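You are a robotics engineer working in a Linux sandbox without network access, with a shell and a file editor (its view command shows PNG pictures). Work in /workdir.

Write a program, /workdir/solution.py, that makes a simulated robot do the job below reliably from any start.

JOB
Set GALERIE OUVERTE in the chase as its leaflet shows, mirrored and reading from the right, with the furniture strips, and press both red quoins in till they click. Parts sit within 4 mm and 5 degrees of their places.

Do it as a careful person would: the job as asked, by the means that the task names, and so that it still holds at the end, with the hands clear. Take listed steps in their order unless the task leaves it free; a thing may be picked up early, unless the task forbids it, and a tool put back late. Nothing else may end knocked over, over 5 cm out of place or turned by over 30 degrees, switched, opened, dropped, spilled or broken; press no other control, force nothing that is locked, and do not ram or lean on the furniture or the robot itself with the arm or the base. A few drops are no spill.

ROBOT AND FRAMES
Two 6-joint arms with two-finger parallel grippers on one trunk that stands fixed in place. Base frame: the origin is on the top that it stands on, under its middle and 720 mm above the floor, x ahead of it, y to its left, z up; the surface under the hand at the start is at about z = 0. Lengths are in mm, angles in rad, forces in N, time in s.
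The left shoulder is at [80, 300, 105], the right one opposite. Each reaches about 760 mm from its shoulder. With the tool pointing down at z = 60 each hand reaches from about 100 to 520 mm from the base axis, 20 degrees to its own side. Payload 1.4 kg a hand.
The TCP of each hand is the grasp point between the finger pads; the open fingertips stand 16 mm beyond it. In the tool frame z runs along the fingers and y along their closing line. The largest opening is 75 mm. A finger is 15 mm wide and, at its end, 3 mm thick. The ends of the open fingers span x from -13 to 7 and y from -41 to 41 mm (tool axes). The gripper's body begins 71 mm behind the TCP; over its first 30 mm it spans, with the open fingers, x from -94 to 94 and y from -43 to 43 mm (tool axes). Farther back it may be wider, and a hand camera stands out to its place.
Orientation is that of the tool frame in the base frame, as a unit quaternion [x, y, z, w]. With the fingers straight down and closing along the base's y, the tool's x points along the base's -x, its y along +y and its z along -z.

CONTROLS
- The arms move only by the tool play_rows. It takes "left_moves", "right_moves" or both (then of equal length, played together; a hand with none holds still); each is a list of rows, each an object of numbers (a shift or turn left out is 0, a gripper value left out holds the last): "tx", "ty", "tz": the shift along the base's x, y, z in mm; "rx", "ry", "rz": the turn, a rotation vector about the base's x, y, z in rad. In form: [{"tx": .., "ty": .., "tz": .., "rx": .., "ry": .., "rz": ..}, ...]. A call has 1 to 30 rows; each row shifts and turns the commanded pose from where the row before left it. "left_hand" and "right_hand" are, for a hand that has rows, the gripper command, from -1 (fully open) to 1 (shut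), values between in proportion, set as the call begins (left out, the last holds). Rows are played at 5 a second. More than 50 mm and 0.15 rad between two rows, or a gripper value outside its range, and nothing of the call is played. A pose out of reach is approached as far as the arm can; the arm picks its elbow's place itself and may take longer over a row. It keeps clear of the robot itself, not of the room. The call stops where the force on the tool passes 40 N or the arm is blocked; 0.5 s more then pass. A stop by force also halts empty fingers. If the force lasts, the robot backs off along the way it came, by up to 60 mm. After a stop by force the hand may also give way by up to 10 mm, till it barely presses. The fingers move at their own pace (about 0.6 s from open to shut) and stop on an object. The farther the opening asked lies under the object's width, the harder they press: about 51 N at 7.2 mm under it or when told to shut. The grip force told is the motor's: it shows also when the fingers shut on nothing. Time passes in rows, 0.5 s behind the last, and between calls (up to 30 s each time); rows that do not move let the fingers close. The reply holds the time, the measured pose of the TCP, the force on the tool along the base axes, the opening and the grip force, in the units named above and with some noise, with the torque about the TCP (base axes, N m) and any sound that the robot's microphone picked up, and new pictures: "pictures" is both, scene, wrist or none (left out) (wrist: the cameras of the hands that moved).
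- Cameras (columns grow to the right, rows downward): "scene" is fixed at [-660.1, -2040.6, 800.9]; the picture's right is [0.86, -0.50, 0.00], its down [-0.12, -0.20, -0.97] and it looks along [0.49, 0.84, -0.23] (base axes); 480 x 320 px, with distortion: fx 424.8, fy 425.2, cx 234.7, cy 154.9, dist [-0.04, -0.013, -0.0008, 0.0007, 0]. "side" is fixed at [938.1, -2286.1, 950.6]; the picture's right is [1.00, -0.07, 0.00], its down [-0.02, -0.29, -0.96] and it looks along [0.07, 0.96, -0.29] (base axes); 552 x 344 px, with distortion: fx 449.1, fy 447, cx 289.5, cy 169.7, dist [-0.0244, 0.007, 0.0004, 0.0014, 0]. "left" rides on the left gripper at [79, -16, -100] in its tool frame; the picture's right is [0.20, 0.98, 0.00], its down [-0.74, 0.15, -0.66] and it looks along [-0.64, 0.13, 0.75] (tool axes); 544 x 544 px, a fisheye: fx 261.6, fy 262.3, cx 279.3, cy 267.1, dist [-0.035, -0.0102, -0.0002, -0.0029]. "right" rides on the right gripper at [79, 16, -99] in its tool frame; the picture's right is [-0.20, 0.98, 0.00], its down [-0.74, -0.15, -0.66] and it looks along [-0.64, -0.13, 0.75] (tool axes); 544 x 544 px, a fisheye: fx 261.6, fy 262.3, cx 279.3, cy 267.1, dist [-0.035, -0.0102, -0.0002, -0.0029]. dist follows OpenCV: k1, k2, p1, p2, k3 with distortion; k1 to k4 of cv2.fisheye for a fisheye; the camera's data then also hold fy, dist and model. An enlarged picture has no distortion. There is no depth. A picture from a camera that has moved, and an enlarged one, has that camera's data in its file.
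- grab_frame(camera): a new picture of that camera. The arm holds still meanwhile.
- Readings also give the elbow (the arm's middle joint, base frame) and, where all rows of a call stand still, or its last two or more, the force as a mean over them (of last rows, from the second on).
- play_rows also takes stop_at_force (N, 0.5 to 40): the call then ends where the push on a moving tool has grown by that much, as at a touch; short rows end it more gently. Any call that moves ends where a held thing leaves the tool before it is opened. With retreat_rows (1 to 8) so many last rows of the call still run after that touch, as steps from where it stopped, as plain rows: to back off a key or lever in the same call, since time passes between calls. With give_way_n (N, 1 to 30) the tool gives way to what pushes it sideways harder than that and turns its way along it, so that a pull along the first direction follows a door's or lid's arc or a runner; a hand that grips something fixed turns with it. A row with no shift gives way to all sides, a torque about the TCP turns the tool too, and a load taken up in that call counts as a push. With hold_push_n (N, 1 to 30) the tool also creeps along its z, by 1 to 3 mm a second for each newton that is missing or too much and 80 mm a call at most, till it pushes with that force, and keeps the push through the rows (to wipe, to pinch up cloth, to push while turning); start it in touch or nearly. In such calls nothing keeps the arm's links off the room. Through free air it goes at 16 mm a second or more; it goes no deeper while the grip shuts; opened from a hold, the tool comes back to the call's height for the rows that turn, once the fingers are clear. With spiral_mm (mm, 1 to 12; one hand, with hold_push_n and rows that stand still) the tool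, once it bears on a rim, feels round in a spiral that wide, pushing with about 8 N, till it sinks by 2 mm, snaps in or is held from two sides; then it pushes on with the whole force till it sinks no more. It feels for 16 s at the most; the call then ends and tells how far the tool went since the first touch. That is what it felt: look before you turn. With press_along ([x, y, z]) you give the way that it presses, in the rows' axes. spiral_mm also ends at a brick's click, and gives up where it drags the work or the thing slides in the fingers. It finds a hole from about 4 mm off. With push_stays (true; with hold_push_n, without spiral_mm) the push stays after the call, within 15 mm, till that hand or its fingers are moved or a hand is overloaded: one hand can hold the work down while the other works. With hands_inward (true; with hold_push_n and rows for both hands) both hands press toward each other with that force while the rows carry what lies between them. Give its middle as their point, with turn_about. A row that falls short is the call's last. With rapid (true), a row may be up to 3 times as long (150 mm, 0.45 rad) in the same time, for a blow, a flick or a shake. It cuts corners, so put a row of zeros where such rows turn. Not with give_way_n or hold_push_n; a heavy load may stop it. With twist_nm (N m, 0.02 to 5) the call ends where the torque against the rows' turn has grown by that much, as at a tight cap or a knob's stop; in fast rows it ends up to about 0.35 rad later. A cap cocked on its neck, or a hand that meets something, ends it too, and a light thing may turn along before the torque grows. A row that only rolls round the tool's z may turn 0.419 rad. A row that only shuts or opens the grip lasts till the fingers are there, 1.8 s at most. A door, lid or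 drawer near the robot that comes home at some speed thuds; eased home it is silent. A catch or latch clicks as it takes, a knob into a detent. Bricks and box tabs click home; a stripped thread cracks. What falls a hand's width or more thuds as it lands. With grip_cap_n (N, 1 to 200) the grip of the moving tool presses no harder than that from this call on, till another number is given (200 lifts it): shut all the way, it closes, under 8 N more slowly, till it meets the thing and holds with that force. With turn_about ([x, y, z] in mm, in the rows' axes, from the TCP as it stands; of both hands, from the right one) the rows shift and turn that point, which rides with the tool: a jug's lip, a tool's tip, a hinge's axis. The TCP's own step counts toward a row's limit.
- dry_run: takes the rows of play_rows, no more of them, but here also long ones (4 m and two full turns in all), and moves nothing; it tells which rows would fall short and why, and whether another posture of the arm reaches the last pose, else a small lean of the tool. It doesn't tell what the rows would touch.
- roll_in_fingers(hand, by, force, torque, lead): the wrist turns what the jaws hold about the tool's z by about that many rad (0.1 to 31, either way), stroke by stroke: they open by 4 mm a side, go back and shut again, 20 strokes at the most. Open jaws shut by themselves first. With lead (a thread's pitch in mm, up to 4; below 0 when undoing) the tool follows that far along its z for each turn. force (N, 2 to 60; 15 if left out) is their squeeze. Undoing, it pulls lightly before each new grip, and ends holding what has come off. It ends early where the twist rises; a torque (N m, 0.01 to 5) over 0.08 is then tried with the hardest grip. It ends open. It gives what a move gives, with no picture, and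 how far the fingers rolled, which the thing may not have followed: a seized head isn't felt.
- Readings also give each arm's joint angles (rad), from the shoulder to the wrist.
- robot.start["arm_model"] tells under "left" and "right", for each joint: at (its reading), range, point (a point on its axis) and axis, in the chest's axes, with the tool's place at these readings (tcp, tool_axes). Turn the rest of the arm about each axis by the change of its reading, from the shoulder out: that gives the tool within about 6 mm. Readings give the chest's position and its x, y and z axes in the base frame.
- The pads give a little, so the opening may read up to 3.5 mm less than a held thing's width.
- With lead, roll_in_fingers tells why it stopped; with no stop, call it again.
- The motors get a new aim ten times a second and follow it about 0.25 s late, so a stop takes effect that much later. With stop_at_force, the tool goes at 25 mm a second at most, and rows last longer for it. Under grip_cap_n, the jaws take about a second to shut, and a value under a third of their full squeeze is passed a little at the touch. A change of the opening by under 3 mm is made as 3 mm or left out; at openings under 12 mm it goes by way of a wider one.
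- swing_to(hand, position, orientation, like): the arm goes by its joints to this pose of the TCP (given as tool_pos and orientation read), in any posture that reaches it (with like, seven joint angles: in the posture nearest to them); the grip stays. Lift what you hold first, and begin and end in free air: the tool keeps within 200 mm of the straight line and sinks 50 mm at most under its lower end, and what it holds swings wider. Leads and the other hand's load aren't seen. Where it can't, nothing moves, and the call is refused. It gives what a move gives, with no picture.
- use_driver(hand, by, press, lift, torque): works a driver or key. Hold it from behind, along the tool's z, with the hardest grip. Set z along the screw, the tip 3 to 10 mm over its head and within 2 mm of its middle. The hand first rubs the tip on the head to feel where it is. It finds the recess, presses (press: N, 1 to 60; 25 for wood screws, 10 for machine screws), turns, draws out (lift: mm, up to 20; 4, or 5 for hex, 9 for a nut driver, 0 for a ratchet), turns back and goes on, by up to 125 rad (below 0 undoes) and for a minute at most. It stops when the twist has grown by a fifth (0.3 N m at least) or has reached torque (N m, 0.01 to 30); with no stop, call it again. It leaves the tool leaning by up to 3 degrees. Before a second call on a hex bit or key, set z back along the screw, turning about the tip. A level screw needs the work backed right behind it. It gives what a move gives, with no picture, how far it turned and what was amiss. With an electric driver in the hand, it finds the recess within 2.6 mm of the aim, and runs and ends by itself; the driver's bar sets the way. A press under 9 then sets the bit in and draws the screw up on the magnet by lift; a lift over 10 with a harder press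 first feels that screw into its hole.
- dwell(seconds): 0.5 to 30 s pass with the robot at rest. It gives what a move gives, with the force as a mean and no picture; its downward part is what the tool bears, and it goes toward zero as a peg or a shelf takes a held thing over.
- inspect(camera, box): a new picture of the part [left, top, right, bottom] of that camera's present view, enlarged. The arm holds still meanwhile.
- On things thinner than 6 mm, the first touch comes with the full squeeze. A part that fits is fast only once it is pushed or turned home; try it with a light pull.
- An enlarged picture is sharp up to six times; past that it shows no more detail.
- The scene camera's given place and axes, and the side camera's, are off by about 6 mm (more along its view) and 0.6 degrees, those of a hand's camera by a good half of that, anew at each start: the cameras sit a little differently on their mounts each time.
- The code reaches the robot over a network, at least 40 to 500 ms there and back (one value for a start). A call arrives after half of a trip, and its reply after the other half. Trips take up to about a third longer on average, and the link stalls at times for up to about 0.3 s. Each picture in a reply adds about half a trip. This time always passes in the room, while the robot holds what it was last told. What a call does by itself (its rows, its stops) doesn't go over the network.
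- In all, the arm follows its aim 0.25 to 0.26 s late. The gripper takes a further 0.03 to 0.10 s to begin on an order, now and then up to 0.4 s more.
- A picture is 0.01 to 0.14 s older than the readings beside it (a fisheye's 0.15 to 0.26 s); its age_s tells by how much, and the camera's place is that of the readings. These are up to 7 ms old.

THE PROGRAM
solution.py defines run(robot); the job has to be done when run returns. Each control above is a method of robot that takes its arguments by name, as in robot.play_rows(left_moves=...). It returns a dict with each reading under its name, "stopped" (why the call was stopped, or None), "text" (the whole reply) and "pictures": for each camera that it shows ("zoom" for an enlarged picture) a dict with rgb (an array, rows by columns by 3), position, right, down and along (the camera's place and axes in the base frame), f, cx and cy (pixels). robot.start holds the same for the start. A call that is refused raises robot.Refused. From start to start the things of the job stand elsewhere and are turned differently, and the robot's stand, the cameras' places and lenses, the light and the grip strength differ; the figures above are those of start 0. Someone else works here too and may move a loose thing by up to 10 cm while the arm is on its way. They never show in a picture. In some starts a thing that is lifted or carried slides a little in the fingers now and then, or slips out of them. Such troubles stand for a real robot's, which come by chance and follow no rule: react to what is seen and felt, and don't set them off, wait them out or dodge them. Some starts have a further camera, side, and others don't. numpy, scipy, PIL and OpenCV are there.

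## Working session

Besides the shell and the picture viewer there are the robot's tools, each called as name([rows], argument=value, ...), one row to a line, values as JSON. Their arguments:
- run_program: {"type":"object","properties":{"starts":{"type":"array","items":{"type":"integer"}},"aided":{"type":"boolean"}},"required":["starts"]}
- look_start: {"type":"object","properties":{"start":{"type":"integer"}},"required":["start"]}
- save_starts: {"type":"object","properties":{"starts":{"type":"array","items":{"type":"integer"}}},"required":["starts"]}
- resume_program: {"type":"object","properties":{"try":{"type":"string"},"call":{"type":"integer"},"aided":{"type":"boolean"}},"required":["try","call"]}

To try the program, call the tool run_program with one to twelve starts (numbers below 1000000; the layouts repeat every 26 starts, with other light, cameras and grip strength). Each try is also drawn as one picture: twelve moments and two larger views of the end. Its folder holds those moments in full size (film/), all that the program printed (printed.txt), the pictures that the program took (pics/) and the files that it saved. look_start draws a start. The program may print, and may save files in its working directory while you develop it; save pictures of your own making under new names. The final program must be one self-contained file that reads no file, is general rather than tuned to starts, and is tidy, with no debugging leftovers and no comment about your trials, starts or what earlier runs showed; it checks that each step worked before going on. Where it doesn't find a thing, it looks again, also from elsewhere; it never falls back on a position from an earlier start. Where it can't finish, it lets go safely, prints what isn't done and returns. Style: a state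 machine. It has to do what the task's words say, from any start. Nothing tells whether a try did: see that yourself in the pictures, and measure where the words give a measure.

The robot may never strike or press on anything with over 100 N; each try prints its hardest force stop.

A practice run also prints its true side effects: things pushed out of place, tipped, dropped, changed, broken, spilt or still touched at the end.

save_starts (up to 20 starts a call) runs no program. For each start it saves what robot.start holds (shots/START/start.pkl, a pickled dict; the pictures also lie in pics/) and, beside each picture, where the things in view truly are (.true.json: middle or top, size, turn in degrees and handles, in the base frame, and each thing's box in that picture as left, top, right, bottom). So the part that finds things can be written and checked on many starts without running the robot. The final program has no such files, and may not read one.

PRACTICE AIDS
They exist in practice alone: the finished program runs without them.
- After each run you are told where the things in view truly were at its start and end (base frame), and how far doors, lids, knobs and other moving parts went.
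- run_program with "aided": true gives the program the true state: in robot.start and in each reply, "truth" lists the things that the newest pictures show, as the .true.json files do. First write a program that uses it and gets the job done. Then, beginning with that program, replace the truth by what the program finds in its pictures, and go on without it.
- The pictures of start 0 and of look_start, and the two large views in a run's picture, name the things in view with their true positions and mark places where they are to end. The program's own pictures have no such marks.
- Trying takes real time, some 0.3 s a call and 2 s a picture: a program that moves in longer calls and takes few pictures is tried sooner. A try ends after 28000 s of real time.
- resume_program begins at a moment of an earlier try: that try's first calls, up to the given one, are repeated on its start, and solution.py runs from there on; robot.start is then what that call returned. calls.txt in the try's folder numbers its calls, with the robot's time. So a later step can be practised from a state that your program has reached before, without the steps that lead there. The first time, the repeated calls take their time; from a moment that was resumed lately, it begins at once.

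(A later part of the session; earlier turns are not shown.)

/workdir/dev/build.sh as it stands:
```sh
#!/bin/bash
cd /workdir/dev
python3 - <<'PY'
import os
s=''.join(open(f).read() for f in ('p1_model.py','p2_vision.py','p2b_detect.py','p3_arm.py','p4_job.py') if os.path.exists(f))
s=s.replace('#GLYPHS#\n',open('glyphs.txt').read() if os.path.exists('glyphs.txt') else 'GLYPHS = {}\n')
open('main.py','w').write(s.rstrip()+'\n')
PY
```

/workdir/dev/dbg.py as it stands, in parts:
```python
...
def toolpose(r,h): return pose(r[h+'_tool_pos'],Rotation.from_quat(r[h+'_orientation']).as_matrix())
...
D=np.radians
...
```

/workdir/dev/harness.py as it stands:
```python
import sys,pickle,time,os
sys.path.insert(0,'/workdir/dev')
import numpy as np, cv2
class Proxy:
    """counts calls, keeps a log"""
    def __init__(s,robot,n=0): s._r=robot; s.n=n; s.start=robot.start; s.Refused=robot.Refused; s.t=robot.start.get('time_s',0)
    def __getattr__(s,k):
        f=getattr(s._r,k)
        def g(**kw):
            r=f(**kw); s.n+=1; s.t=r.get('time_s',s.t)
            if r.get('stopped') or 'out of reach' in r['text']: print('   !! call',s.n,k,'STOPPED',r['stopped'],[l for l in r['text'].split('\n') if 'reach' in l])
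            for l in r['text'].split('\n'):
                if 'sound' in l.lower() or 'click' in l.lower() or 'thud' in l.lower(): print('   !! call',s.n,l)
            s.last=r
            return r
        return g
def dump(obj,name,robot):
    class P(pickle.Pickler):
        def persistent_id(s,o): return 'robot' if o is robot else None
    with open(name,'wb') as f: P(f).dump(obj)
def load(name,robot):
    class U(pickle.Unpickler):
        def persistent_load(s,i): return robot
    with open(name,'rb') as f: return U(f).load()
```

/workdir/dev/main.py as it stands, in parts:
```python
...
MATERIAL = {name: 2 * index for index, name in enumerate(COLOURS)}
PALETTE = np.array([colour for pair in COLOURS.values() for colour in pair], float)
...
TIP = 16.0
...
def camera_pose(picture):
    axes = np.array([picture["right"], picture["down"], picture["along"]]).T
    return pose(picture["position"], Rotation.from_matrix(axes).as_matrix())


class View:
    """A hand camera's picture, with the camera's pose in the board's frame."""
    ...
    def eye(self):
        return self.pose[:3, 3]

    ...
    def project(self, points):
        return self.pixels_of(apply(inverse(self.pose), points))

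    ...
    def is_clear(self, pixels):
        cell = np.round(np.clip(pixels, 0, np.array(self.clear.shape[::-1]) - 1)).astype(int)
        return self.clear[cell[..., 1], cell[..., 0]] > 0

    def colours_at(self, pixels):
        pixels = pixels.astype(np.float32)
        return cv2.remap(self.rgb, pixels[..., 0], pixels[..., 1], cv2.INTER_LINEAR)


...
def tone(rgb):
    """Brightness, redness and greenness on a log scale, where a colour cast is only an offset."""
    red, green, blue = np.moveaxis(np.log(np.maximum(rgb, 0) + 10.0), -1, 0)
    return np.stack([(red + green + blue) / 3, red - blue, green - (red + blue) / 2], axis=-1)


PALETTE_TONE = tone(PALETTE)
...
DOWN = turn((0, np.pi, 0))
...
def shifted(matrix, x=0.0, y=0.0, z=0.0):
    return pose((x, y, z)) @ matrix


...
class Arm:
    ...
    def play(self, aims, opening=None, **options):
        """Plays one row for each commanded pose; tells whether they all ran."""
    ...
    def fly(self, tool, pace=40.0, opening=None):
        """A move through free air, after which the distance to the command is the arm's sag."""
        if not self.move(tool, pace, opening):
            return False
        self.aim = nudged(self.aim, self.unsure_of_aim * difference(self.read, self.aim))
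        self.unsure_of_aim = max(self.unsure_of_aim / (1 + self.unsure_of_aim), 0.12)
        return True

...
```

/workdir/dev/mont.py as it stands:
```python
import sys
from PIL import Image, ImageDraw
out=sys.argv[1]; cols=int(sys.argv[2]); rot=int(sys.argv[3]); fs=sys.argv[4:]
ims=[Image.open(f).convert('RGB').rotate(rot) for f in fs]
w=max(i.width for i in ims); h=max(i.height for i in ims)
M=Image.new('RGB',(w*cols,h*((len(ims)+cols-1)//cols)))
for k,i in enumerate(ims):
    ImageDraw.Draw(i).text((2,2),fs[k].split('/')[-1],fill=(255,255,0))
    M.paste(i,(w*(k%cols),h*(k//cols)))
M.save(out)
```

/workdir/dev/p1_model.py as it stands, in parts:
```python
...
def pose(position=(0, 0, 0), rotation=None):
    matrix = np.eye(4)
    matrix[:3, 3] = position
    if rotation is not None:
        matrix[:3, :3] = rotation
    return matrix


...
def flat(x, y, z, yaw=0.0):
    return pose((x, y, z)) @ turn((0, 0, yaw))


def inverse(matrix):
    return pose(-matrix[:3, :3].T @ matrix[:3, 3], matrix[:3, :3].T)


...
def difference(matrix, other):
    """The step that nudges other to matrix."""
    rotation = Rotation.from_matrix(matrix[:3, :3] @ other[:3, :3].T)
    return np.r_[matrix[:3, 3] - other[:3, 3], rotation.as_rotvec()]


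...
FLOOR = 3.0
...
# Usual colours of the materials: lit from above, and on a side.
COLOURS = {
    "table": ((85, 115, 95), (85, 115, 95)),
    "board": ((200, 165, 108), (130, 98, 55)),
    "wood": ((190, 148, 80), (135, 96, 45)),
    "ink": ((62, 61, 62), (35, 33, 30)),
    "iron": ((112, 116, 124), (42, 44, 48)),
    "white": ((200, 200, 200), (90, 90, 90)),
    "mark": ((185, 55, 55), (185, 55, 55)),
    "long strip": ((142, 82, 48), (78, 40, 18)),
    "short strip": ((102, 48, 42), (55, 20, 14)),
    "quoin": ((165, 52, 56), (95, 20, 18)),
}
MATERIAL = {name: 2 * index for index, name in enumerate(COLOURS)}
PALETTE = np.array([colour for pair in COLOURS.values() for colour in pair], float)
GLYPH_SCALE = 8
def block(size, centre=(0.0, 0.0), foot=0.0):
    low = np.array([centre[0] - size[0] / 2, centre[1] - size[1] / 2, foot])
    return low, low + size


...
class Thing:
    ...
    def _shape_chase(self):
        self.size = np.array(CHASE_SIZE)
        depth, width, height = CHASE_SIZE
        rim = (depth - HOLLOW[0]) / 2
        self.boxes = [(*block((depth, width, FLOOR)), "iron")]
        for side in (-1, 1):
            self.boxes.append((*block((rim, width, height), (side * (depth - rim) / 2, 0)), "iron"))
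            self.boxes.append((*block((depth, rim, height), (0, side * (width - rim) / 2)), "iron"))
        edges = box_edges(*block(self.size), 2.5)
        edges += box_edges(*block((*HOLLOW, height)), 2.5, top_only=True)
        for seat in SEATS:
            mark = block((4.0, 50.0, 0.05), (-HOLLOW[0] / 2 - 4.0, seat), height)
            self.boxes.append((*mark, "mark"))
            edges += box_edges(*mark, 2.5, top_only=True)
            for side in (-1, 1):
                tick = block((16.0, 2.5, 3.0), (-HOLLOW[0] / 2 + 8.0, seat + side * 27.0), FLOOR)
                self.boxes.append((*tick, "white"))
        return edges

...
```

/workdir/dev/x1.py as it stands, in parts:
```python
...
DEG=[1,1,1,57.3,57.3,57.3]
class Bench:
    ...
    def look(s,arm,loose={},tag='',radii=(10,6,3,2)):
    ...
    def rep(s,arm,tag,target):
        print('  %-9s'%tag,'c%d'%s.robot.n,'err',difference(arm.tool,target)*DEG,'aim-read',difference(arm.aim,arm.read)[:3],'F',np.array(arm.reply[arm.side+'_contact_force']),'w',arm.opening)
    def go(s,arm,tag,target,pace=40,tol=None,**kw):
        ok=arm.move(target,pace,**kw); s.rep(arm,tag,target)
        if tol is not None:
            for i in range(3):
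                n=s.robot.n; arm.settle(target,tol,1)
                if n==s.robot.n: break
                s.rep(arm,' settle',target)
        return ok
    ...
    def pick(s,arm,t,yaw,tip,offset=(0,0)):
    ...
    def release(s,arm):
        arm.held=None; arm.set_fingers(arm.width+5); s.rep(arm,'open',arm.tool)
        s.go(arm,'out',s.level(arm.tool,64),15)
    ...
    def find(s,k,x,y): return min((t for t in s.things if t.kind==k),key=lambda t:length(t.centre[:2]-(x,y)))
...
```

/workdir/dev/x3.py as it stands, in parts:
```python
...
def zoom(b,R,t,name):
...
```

View /tmp/m.png

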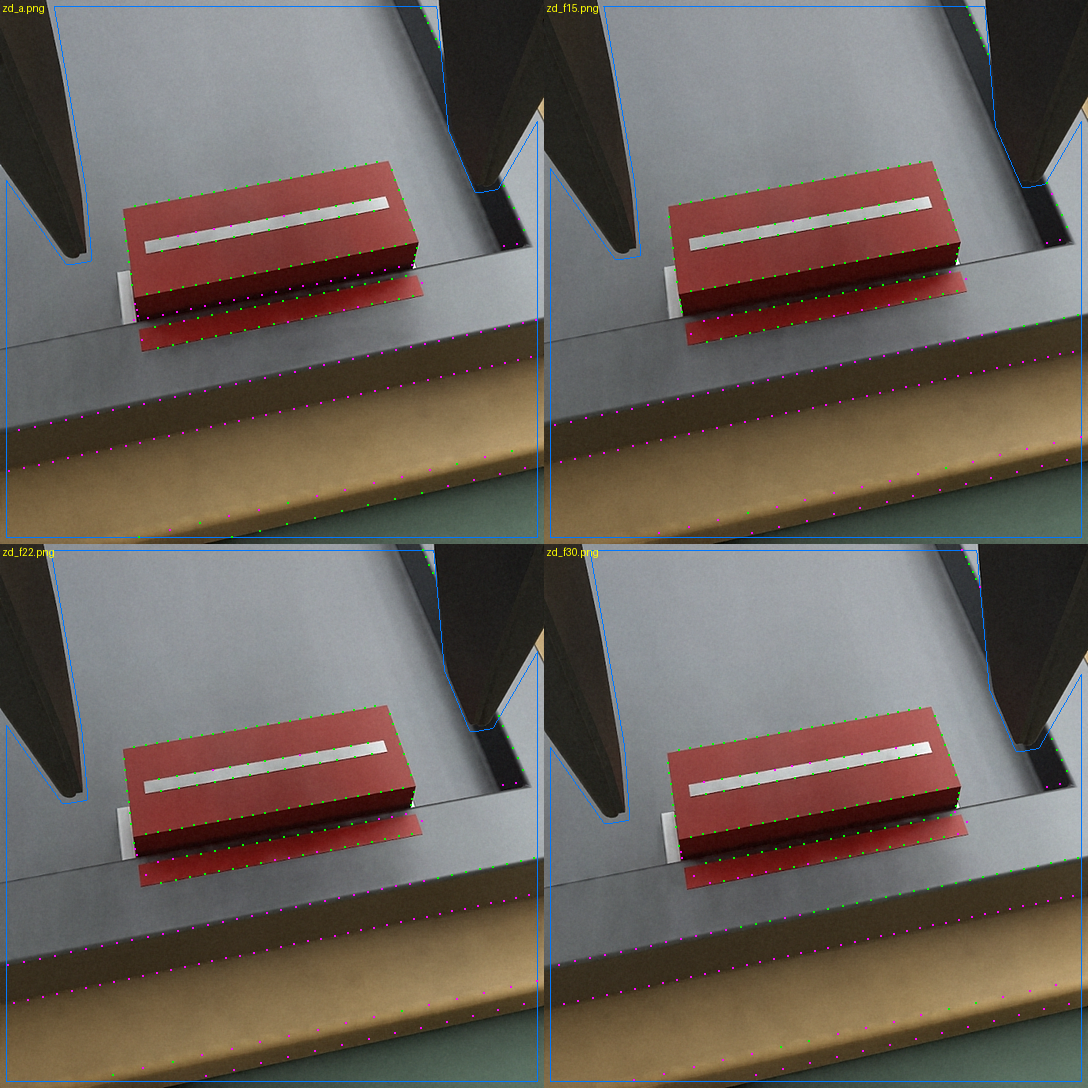

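```bash
cd /workdir/dev
sed -i "s/if 'sound' in l.lower() or 'click' in l.lower() or 'thud' in l.lower()/if 'heard' in l.lower()/" harness.py
python3 - <<'PY'
s=open('p1_model.py').read()
i=s.index('COLOURS = {'); j=s.index('MATERIAL =')
s=s[:i]+'''COLOURS = {
    "table": ((84, 106, 83), (84, 106, 83)),
    "board": ((201, 166, 108), (105, 80, 42)),
    "wood": ((198, 156, 94), (113, 78, 36)),
    "ink": ((75, 71, 63), (34, 25, 16)),
    "iron": ((112, 112, 107), (29, 30, 29)),
    "outer iron": ((112, 112, 107), (72, 57, 35)),
    "white": ((175, 172, 162), (90, 90, 86)),
    "mark": ((177, 60, 52), (177, 60, 52)),
    "long strip": ((160, 102, 60), (54, 28, 10)),
    "short strip": ((130, 72, 53), (53, 29, 20)),
    "quoin": ((190, 76, 68), (81, 24, 14)),
}
'''+s[j:]
s=s.replace('''            self.boxes.append((*block((depth, rim, height), (0, side * (width - rim) / 2)), "iron"))
''','''            self.boxes.append((*block((depth, rim, height), (0, side * (width - rim) / 2)), "iron"))
            self.boxes.append((*block((0.1, width, height), (side * depth / 2, 0)), "outer iron"))
            self.boxes.append((*block((depth, 0.1, height), (0, side * width / 2)), "outer iron"))
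''')
open('p1_model.py','w').write(s)
PY
./build.sh
cat > x2.py <<'EOF'
from x1 import *
from x3 import zoom
def one(b,R,at0,seat,off):
    t=b.find('quoin',*at0); robot=b.robot
    b.pick(R,t,0,11)
    goal=flat(-59+off[0],seat+off[1],FLOOR)
    at=lambda z:b.chase.pose@shifted(goal,z=z)@inverse(R.grip)
    b.go(R,'carry',at(33),30); b.look(R,tag='set')
    b.go(R,'above',at(20),12,tol=(1,.7,2)); b.look(R,tag='set')
    b.go(R,'above',at(8),6,tol=(1,.7,2))
    b.go(R,'down',at(-2),3)
    print('   part rel seat',difference(inverse(b.chase.pose)@t.pose,flat(-59,seat,FLOOR))*DEG)
    P=t.pose; b.release(R); t.pose=P
    b.look(R,{t:np.array([2,2,3,.05,.05,.05])},'rel')
    print('   part rel seat',difference(inverse(b.chase.pose)@t.pose,flat(-59,seat,FLOOR))*DEG)
    top=lambda z,x=0:b.chase.pose@shifted(goal,x,0,18+TIP+z)@DOWN
    b.go(R,'near',top(12),opening=0); b.go(R,'near',top(5),8,tol=(1,1,2))
    R.play([R.aim]*20,hold_push_n=28); b.rep(R,'hold',top(0)); print({k:v for k,v in R.reply.items() if 'hear' in k})
    R.unsure_of_aim=1; R.fly(shifted(R.tool,z=55)); b.rep(R,'up',top(0)); R.fly(top(25,-10),opening=60)
    b.look(R,{t:np.array([2,2,3,.05,.05,.05])},'end')
    print('   part rel seat',difference(inverse(b.chase.pose)@t.pose,flat(-59,seat,FLOOR))*DEG)
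    zoom(b,R,t,'q%d'%seat)
def run(robot):
    robot=Proxy(robot,0); b=Bench(robot); R=b.arms['right']
    b.go(R,'survey',flat(310,-330,130)@DOWN); b.look(R,tag='s',radii=(14,10,6,3,2))
    b.go(R,'survey',flat(300,-150,130)@DOWN); b.look(R,tag='s')
    b.go(R,'survey',flat(300,-200,100,D(90))@DOWN); b.look(R,tag='s')
    one(b,R,(459,-284),-55,(0.5,2))
    one(b,R,(459,-374),55,(3,0))
EOF
cat > ../solution.py <<'EOF'
import sys; sys.path.insert(0,'/workdir/dev')
import x2
def run(robot): x2.run(robot)
EOF
```

```text
(no output)
```

run_program(starts=[0])

```text
start 0: the program ran to its end; ended at 81 s after 62 calls; force stops 0; side effects: none; picture: runs/015_start0/film.png
truly, at the start (base frame, mm): iron chase middle [288.0, -114.0, 20.0], turned -90.0 degrees; letter g block middle [229.0, -344.0, 24.0], turned -93.0 degrees; letter a block middle [307.0, 251.0, 24.0], turned -90.0 degrees; letter l block middle [309.0, -344.0, 24.0], turned -87.0 degrees; letter e block middle [389.0, -344.0, 24.0], turned -91.0 degrees; letter r block middle [227.0, 251.0, 24.0], turned -88.0 degrees; letter i block middle [229.0, -404.0, 24.0], turned -92.0 degrees; letter e block middle [387.0, 316.0, 24.0], turned -89.0 degrees; long furniture strip middle [423.0, 96.0, 20.0], turned -90.0 degrees; letter o block middle [308.0, -284.0, 24.0], turned -92.0 degrees; letter u block middle [387.0, 251.0, 24.0], turned -89.0 degrees; letter v block middle [227.0, 316.0, 24.0], turned -93.0 degrees; letter e block middle [307.0, 316.0, 24.0], turned -90.0 degrees; letter r block middle [388.0, -284.0, 24.0], turned -87.0 degrees; letter t block middle [228.0, -284.0, 24.0], turned -91.0 degrees; letter e block middle [309.0, -404.0, 24.0], turned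 -88.0 degrees
truly, at the end (base frame, mm): iron chase middle [288.0, -114.0, 20.0], turned -90.0 degrees; letter g block middle [229.0, -344.0, 24.0], turned -93.0 degrees; letter a block middle [307.0, 251.0, 24.0], turned -90.0 degrees; letter l block middle [309.0, -344.0, 24.0], turned -87.0 degrees; letter e block middle [389.0, -344.0, 24.0], turned -91.0 degrees; letter r block middle [227.0, 251.0, 24.0], turned -88.0 degrees; letter i block middle [229.0, -404.0, 24.0], turned -92.0 degrees; letter e block middle [387.0, 316.0, 24.0], turned -89.0 degrees; long furniture strip middle [423.0, 96.0, 20.0], turned -90.0 degrees; letter o block middle [308.0, -284.0, 24.0], turned -92.0 degrees; letter u block middle [387.0, 251.0, 24.0], turned -89.0 degrees; letter v block middle [227.0, 316.0, 24.0], turned -93.0 degrees; letter e block middle [307.0, 316.0, 24.0], turned -90.0 degrees; letter r block middle [388.0, -284.0, 24.0], turned -87.0 degrees; letter t block middle [228.0, -284.0, 24.0], turned -91.0 degrees; letter e block middle [309.0, -404.0, 24.0], turned -88.0 degrees
F [ 0.1 -1.1 -0.9] w 49.0
look 10 set call 44 n 1492 0.91 innov [ 0.07 -0.57 -0.35 -0.18 -0.03  0.  ]
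   held quoin [97.    0.77] [ 0.94 -0.26  0.2  -0.09 -0.23  0.17]
  above     c45 err [ 1.02 -2.18  1.63 -0.4  -0.56  0.06] aim-read [-1.03  2.19 -1.52] F [ 0.5 -1.1  0.1] w 49.0
   settle   c46 err [-0.79 -0.18  0.23 -0.06 -0.09 -0.05] aim-read [-0.24  2.37 -1.85] F [0.1 0.7 1.1] w 49.0
look 11 set call 47 n 1330 0.92 innov [-0.55 -0.05  0.2  -0.    0.11  0.07]
   held quoin [97.   0.8] [-0.03  0.02  0.11 -0.07 -0.29  0.04]
  above     c48 err [-0.65 -0.34  3.53 -0.02 -0.39 -0.02] aim-read [ 0.58  0.37 -3.49] F [-0.3  0.   0.8] w 49.0
   settle   c49 err [-0.47 -0.65 -1.01 -0.25 -0.28 -0.03] aim-read [ 1.14  1.01 -2.52] F [-1.2  0.  -0.5] w 49.0
  down      c50 err [-0.15 -0.67  4.14 -0.02 -0.39 -0.14] aim-read [ 0.08  0.69 -4.06] F [0.4 0.8 2.1] w 49.0
   part rel seat [ 3.03 -0.68  2.15 -0.02 -0.39 -0.14]
  open      c51 err [0. 0. 0. 0. 0. 0.] aim-read [ 0.78  1.39 -3.26] F [1.5 2.  1. ] w 55.1
  out       c52 err [-1.34 -0.42 -0.65 -0.22 -0.   -0.01] aim-read [1.34 0.44 0.65] F [-0.8 -0.6 -1.2] w 55.1
look 12 rel call 53 n 1431 0.89 innov [ 0.11  0.34  0.    0.14 -0.04 -0.  ]
    quoin [91.    0.98] moved [-1.05  0.29 -0.28 -0.19 -0.01 -0.04]
   part rel seat [ 1.96 -0.42  1.86 -0.21 -0.4  -0.17]
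  near      c54 err [-2.76 -0.18  1.84 -0.05  0.04 -0.13] aim-read [ 2.7   0.22 -1.85] F [-2.  -1.6 -0.3] w 0.0
  near      c55 err [-1.65  0.4   4.04  0.05 -0.07 -0.01] aim-read [ 1.56 -0.36 -4.03] F [ 1.4 -0.1  1. ] w 0.0
   settle   c56 err [-0.39  0.68  0.77  0.05 -0.07 -0.13] aim-read [ 2.01 -1.06 -4.77] F [ 0.  -0.5  1.3] w 0.0
   !! call 57 heard: snap
  hold      c57 err [-5.13 -0.24 -0.62  2.11 -0.05  0.01] aim-read [ 6.91 -0.16  1.73] F [ 1.8 -0.5 28.2] w 0.0
{'heard': 'snap'}
  up        c58 err [-9.27  0.21  4.75  2.24  0.29  0.01] aim-read [0. 0. 0.] F [5.2 4.6 0.6] w 0.0
look 13 end call 60 n 1524 0.91 innov [-0.22 -0.12 -0.28 -0.03 -0.09 -0.09]
    quoin [87.95  1.  ] moved [-2.46  0.02 -1.57 -0.02 -0.39  0.01]
   part rel seat [-0.4  -0.39  0.3  -0.23 -0.79 -0.15]
look 14 q55 call 61 n 1524 0.91 innov [-0.05  0.02 -0.04 -0.   -0.02  0.01]
    quoin [87.98  1.  ] moved [-0.25  0.08  0.15  0.17  0.29  0.14]
   fisheye rel goal [ -0.58 109.67   0.45  -0.06  -0.49  -0.02]
   zoom rel goal [  0.02 109.98  -0.41  -0.11   0.06   0.04] dict_values([(np.float64(146.45332738102843), np.float64(0.5530772256833868)), (np.float64(89.0), np.float64(1.0))])
```

```bash
cd /workdir/runs/015_start0; grep -v -E "settle|  up|carry|lift|hover|survey|near" printed.txt | cut -c1-150; python3 ../../dev/mont.py /tmp/m.png 2 0 zd_q*.png
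```

```text
look 0 s call 2 n 1519 0.94 innov [ 1.85 -1.16  0.06 -0.92  0.11  0.04]
look 1 s call 4 n 1814 0.92 innov [ 3.06  1.14 -1.62 -0.99 -0.63 -0.4 ]
look 2 s call 6 n 1154 0.96 innov [-1.82 -0.3   1.07 -0.24 -0.65 -0.04]
look 3 pickquoin call 9 n 821 0.90 innov [ 0.1   0.48 -3.23 -0.2   0.22  0.08]
    quoin [121.61   1.  ] moved [-0.32 -0.29  0.   -0.   -0.   -0.01]
  down      c10 err [ 0.41  0.33  2.71 -0.44 -0.14 -0.05] aim-read [-0.48 -0.29 -2.67] F [-0.9  0.2  1.5] w 71.8
  shut      c14 err [ 1.42 -0.22  1.    0.24 -0.13 -0.03] aim-read [ 0.11 -0.98 -1.14] F [-4.3  0.   0.1] w 49.0
look 4 set call 17 n 1387 0.94 innov [-0.89 -0.76 -0.09 -0.47 -0.25 -0.07]
   held quoin [101.99   0.9 ] [ 1.07 -0.21  0.67 -0.04 -2.98  0.04]
  above     c18 err [ 0.72 -0.25  1.09 -0.37 -0.41  0.22] aim-read [-0.74  0.27 -1.03] F [-3.9 -2.3 -0.8] w 49.0
look 5 set call 19 n 1293 0.91 innov [ 0.21  0.06  0.08  0.04 -0.12  0.03]
   held quoin [99.    0.96] [ 0.01 -0.02 -0.01 -0.03 -0.06 -0.05]
  above     c20 err [ 0.33 -0.92  1.28 -0.36 -0.36  0.18] aim-read [-0.36  0.94 -1.23] F [0.4 0.1 0.6] w 49.0
  down      c24 err [-0.52 -0.84  4.36 -0.02 -0.12  0.17] aim-read [ 0.43  0.83 -4.3 ] F [1.  0.  4.2] w 49.0
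   part rel seat [ 0.03  1.15  2.36 -0.02 -0.12  0.17]
  open      c25 err [0. 0. 0. 0. 0. 0.] aim-read [ 0.73  0.53 -4.  ] F [0.4 0.1 2.6] w 55.1
  out       c26 err [-0.79 -0.42 -2.08 -0.12  0.11 -0.11] aim-read [0.81 0.42 2.06] F [-2.6 -1.6 -2.5] w 55.1
look 6 rel call 27 n 1337 0.88 innov [ 0.39 -0.02 -0.39  0.02  0.08 -0.01]
    quoin [90.75  0.99] moved [-0.68 -0.43 -0.05  0.21  0.09  0.  ]
   part rel seat [-0.77  0.38  2.3   0.19 -0.03  0.29]
   !! call 30 heard: snap
  hold      c30 err [-2.57 -0.37 -2.08  0.83 -0.13  0.07] aim-read [2.73 0.35 7.09] F [-0.3 -0.5 29. ] w 0.0
{'heard': 'snap'}
look 7 end call 33 n 1369 0.91 innov [-0.47  0.15  0.54 -0.05  0.04 -0.09]
    quoin [89.91  1.  ] moved [-0.53  0.19 -1.1  -0.33 -0.06 -0.3 ]
   part rel seat [-1.14  0.4   1.21 -0.14 -0.09  0.04]
look 8 q-55 call 34 n 1371 0.91 innov [-0.02  0.08  0.02 -0.01 -0.   -0.01]
    quoin [89.92  1.  ] moved [ 0.01 -0.02 -0.05 -0.29  0.06 -0.19]
   fisheye rel goal [-1.11  0.35  1.16 -0.43 -0.03 -0.15]
   zoom rel goal [-0.67  0.06  0.91 -0.55  0.3  -0.13] dict_values([(np.float64(144.45332738102843), np.float64(0.5191988399282107)), (np.float64(89.0
look 9 pickquoin call 38 n 471 0.97 innov [ 0.73 -0.14 -1.53  0.01 -0.02  0.14]
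    quoin [121.57   1.  ] moved [ 0.03  0.66  0.   -0.   -0.   -0.05]
  down      c39 err [-1.11 -0.11  1.95  0.03 -0.5   0.14] aim-read [ 1.1   0.09 -1.85] F [ 0.1 -0.3  1.3] w 71.8
  shut      c41 err [-0.2   0.31 -0.43  0.03 -0.04 -0.09] aim-read [ 1.32 -0.19 -1.5 ] F [-2.  -0.5  0.2] w 49.0
look 10 set call 44 n 1492 0.91 innov [ 0.07 -0.57 -0.35 -0.18 -0.03  0.  ]
   held quoin [97.    0.77] [ 0.94 -0.26  0.2  -0.09 -0.23  0.17]
  above     c45 err [ 1.02 -2.18  1.63 -0.4  -0.56  0.06] aim-read [-1.03  2.19 -1.52] F [ 0.5 -1.1  0.1] w 49.0
look 11 set call 47 n 1330 0.92 innov [-0.55 -0.05  0.2  -0.    0.11  0.07]
   held quoin [97.   0.8] [-0.03  0.02  0.11 -0.07 -0.29  0.04]
  above     c48 err [-0.65 -0.34  3.53 -0.02 -0.39 -0.02] aim-read [ 0.58  0.37 -3.49] F [-0.3  0.   0.8] w 49.0
  down      c50 err [-0.15 -0.67  4.14 -0.02 -0.39 -0.14] aim-read [ 0.08  0.69 -4.06] F [0.4 0.8 2.1] w 49.0
   part rel seat [ 3.03 -0.68  2.15 -0.02 -0.39 -0.14]
  open      c51 err [0. 0. 0. 0. 0. 0.] aim-read [ 0.78  1.39 -3.26] F [1.5 2.  1. ] w 55.1
  out       c52 err [-1.34 -0.42 -0.65 -0.22 -0.   -0.01] aim-read [1.34 0.44 0.65] F [-0.8 -0.6 -1.2] w 55.1
look 12 rel call 53 n 1431 0.89 innov [ 0.11  0.34  0.    0.14 -0.04 -0.  ]
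    quoin [91.    0.98] moved [-1.05  0.29 -0.28 -0.19 -0.01 -0.04]
   part rel seat [ 1.96 -0.42  1.86 -0.21 -0.4  -0.17]
   !! call 57 heard: snap
  hold      c57 err [-5.13 -0.24 -0.62  2.11 -0.05  0.01] aim-read [ 6.91 -0.16  1.73] F [ 1.8 -0.5 28.2] w 0.0
{'heard': 'snap'}
look 13 end call 60 n 1524 0.91 innov [-0.22 -0.12 -0.28 -0.03 -0.09 -0.09]
    quoin [87.95  1.  ] moved [-2.46  0.02 -1.57 -0.02 -0.39  0.01]
   part rel seat [-0.4  -0.39  0.3  -0.23 -0.79 -0.15]
look 14 q55 call 61 n 1524 0.91 innov [-0.05  0.02 -0.04 -0.   -0.02  0.01]
    quoin [87.98  1.  ] moved [-0.25  0.08  0.15  0.17  0.29  0.14]
   fisheye rel goal [ -0.58 109.67   0.45  -0.06  -0.49  -0.02]
   zoom rel goal [  0.02 109.98  -0.41  -0.11   0.06   0.04] dict_values([(np.float64(146.45332738102843), np.float64(0.5530772256833868)), (np.float6
```

View /tmp/m.png

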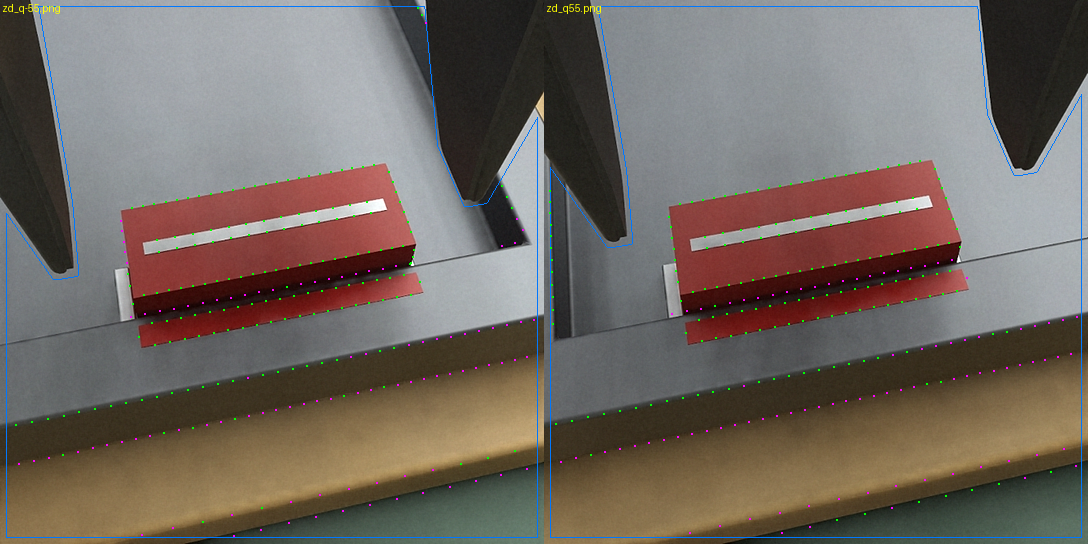

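```bash
cd /workdir/dev
python3 - <<'EOF'
import sys; sys.path.insert(0,'/workdir/dev')
from dbg import *
for s in range(28):
    st=pickle.load(open('/workdir/shots/%d/start.pkl'%s,'rb'))
    out=[]
    for h in('left','right'):
        p=st['pictures'][h]; C=camera_pose(p); v=View(p,C,inverse(toolpose(st,h))@C,75)
        g=np.stack(np.meshgrid(np.arange(-250,251,5),np.arange(-250,251,5),[0]),-1).reshape(-1,3)+(*v.eye[:2],12)
        px=v.project(g); px=px[v.is_clear(px)]; rgb=v.colours_at(px[None])[0]; t=tone(rgb)
        b=PALETTE_TONE[MATERIAL['board']]; c=b.copy()
        for k in (1,.7,.5,.5,.5):
            m=(np.abs(t-c)<k*np.array([.9,.4,.2])).all(1); c=np.median(t[m],0)
        tb=PALETTE_TONE[MATERIAL['table']]
        rg=rgb*PALETTE[MATERIAL['board']]/np.median(rgb[m],0); t2=tone(rg); m2=(np.abs(t2-tb)<(.6,.2,.12)).all(1)
        out.append('%s %.2f %s table %.2f %s'%(c-b,m.mean(),np.median(rgb[m],0),m2.mean(),np.median(rg[m2],0).round() if m2.any() else None))
    print(s,' | '.join(out))
EOF
```

```text
0 [-0.13 -0.06 -0.01] 0.46 [169.32 142.44  97.  ] table 0.37 [ 89. 113.  90.] | [-0.13 -0.1  -0.02] 0.44 [167.62 142.64  99.69] table 0.21 [117. 140. 113.]
1 [ 0.07  0.02 -0.03] 0.35 [221.11 175.31 116.02] table 0.36 [100. 122.  96.] | [ 0.15 -0.04 -0.02] 0.48 [232.   191.91 131.22] table 0.13 [120. 139. 110.]
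2 [-0.21 -0.02 -0.03] 0.41 [161.12 131.07  87.81] table 0.39 [ 99. 125. 102.] | [-0.09  0.06 -0.02] 0.48 [189.44 148.72  95.21] table 0.17 [114. 137. 109.]
3 [ 0.03  0.   -0.04] 0.38 [210.4  167.22 112.27] table 0.40 [ 90. 112.  89.] | [ 0.04 -0.07 -0.06] 0.47 [207.57 167.53 119.28] table 0.17 [121. 142. 115.]
4 [-0.2  -0.05 -0.02] 0.41 [160.38 133.    89.88] table 0.41 [102. 128. 105.] | [-0.15 -0.06 -0.01] 0.48 [166.77 140.97  95.36] table 0.20 [112. 134. 107.]
5 [-0.12  0.05 -0.03] 0.40 [183.81 144.22  93.62] table 0.37 [103. 128. 105.] | [-0.05 -0.01 -0.02] 0.49 [191.19 155.24 104.31] table 0.18 [119. 142. 113.]
6 [-0.18  0.06 -0.01] 0.37 [172.74 136.41  86.4 ] table 0.40 [ 99. 124. 101.] | [-0.13 -0.04 -0.01] 0.47 [172.19 143.06  96.  ] table 0.14 [112. 135. 107.]
7 [-0.08  0.11 -0.01] 0.36 [196.33 151.92  93.4 ] table 0.42 [107. 133. 108.] | [ 0.05  0.06 -0.02] 0.49 [219.12 172.4  110.41] table 0.17 [105. 123.  97.]
8 [-0.06  0.12 -0.01] 0.40 [201.69 154.46  94.38] table 0.42 [ 94. 116.  93.] | [-0.15  0.07  0.  ] 0.45 [178.82 141.56  87.24] table 0.18 [118. 139. 112.]
9 [-0.23 -0.01 -0.01] 0.45 [157.   129.06  84.56] table 0.37 [ 86. 110.  87.] | [-0.1  -0.08 -0.01] 0.47 [175.58 148.87 101.67] table 0.13 [121. 146. 118.]
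10 [-0.16  0.01 -0.03] 0.40 [172.37 136.87  91.76] table 0.35 [100. 128. 105.] | [-0.04 -0.05 -0.02] 0.48 [188.94 157.24 106.07] table 0.13 [119. 142. 114.]
11 [-0.13  0.07 -0.01] 0.43 [181.91 143.32  90.32] table 0.35 [ 93. 117.  94.] | [ 0.14  0.04 -0.03] 0.47 [239.12 187.37 123.38] table 0.15 [116. 135. 108.]
12 [-0.1  -0.12 -0.04] 0.35 [171.9  145.27 104.08] table 0.41 [ 90. 114.  91.] | [-0.02 -0.09 -0.04] 0.45 [190.4  157.58 112.09] table 0.16 [108. 129. 102.]
13 [0.04 0.04 0.01] 0.46 [213.43 173.93 109.91] table 0.36 [ 98. 121.  96.] | [0.09 0.02 0.01] 0.46 [222.45 183.42 117.42] table 0.17 [120. 138. 110.]
14 [-0.21  0.1  -0.01] 0.38 [170.22 131.95  81.59] table 0.34 [ 95. 119.  97.] | [-0.06  0.04 -0.02] 0.47 [193.95 154.09  99.6 ] table 0.12 [116. 137. 110.]
15 [-0.03  0.03 -0.02] 0.45 [198.62 158.78 103.62] table 0.29 [ 87. 109.  87.] | [-0.16  0.06 -0.02] 0.47 [176.29 138.12  87.66] table 0.17 [122. 146. 119.]
16 [-0.21 -0.04 -0.03] 0.38 [159.56 130.68  89.03] table 0.41 [ 92. 117.  96.] | [-0.1   0.   -0.02] 0.47 [182.29 147.68  97.28] table 0.13 [112. 136. 108.]
17 [-0.26 -0.1  -0.04] 0.38 [146.62 122.78  86.93] table 0.43 [100. 128. 104.] | [-0.16 -0.11 -0.03] 0.49 [161.27 136.49  97.57] table 0.12 [106. 129. 102.]
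18 [ 0.03 -0.06 -0.05] 0.45 [203.81 164.88 117.  ] table 0.36 [ 95. 118.  94.] | [-0.12 -0.04 -0.04] 0.46 [175.44 141.53  97.89] table 0.22 [124. 148. 118.]
19 [ 0.01 -0.08 -0.03] 0.40 [196.61 164.87 114.52] table 0.42 [ 88. 112.  87.] | [ 0.08 -0.02 -0.03] 0.49 [218.17 176.9  119.63] table 0.15 [116. 136. 108.]
20 [-0.21 -0.02 -0.01] 0.48 [159.37 131.41  86.69] table 0.37 [ 87. 110.  87.] | [-0.15 -0.05 -0.02] 0.43 [169.05 140.49  94.77] table 0.24 [122. 146. 117.]
21 [ 0.04 -0.09 -0.02] 0.35 [201.84 170.49 118.94] table 0.44 [101. 126.  99.] | [ 0.2 -0.2  0. ] 0.49 [222.02 205.08 148.65] table 0.13 [115. 133. 104.]
22 [-0.13 -0.08 -0.02] 0.38 [169.61 142.7   98.04] table 0.36 [ 88. 110.  88.] | [-0.05 -0.07 -0.01] 0.49 [185.08 156.04 106.87] table 0.20 [110. 133. 105.]
23 [-0.13 -0.06 -0.04] 0.37 [172.74 141.71  98.44] table 0.34 [ 95. 121.  98.] | [-0.02 -0.1  -0.02] 0.45 [190.1  160.56 112.9 ] table 0.20 [114. 136. 108.]
24 [ 0.01  0.04 -0.01] 0.42 [208.68 167.31 107.03] table 0.36 [ 97. 120.  94.] | [ 0.01 -0.06  0.  ] 0.46 [196.86 167.95 112.25] table 0.25 [119. 138. 110.]
25 [-0.15 -0.01 -0.04] 0.43 [172.31 137.72  93.  ] table 0.36 [ 94. 118.  94.] | [-0.16 -0.09 -0.02] 0.46 [164.74 138.73  95.83] table 0.25 [118. 141. 114.]
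26 [-0.08 -0.05 -0.02] 0.46 [180.99 151.01 102.94] table 0.36 [ 90. 114.  90.] | [-0.1  -0.   -0.02] 0.43 [182.56 147.52  97.69] table 0.22 [121. 144. 116.]
27 [-0.19  0.02 -0.01] 0.36 [166.85 134.37  86.93] table 0.36 [ 88. 111.  89.] | [-0.2   0.02 -0.02] 0.49 [166.47 132.96  86.55] table 0.11 [121. 145. 116.]
```

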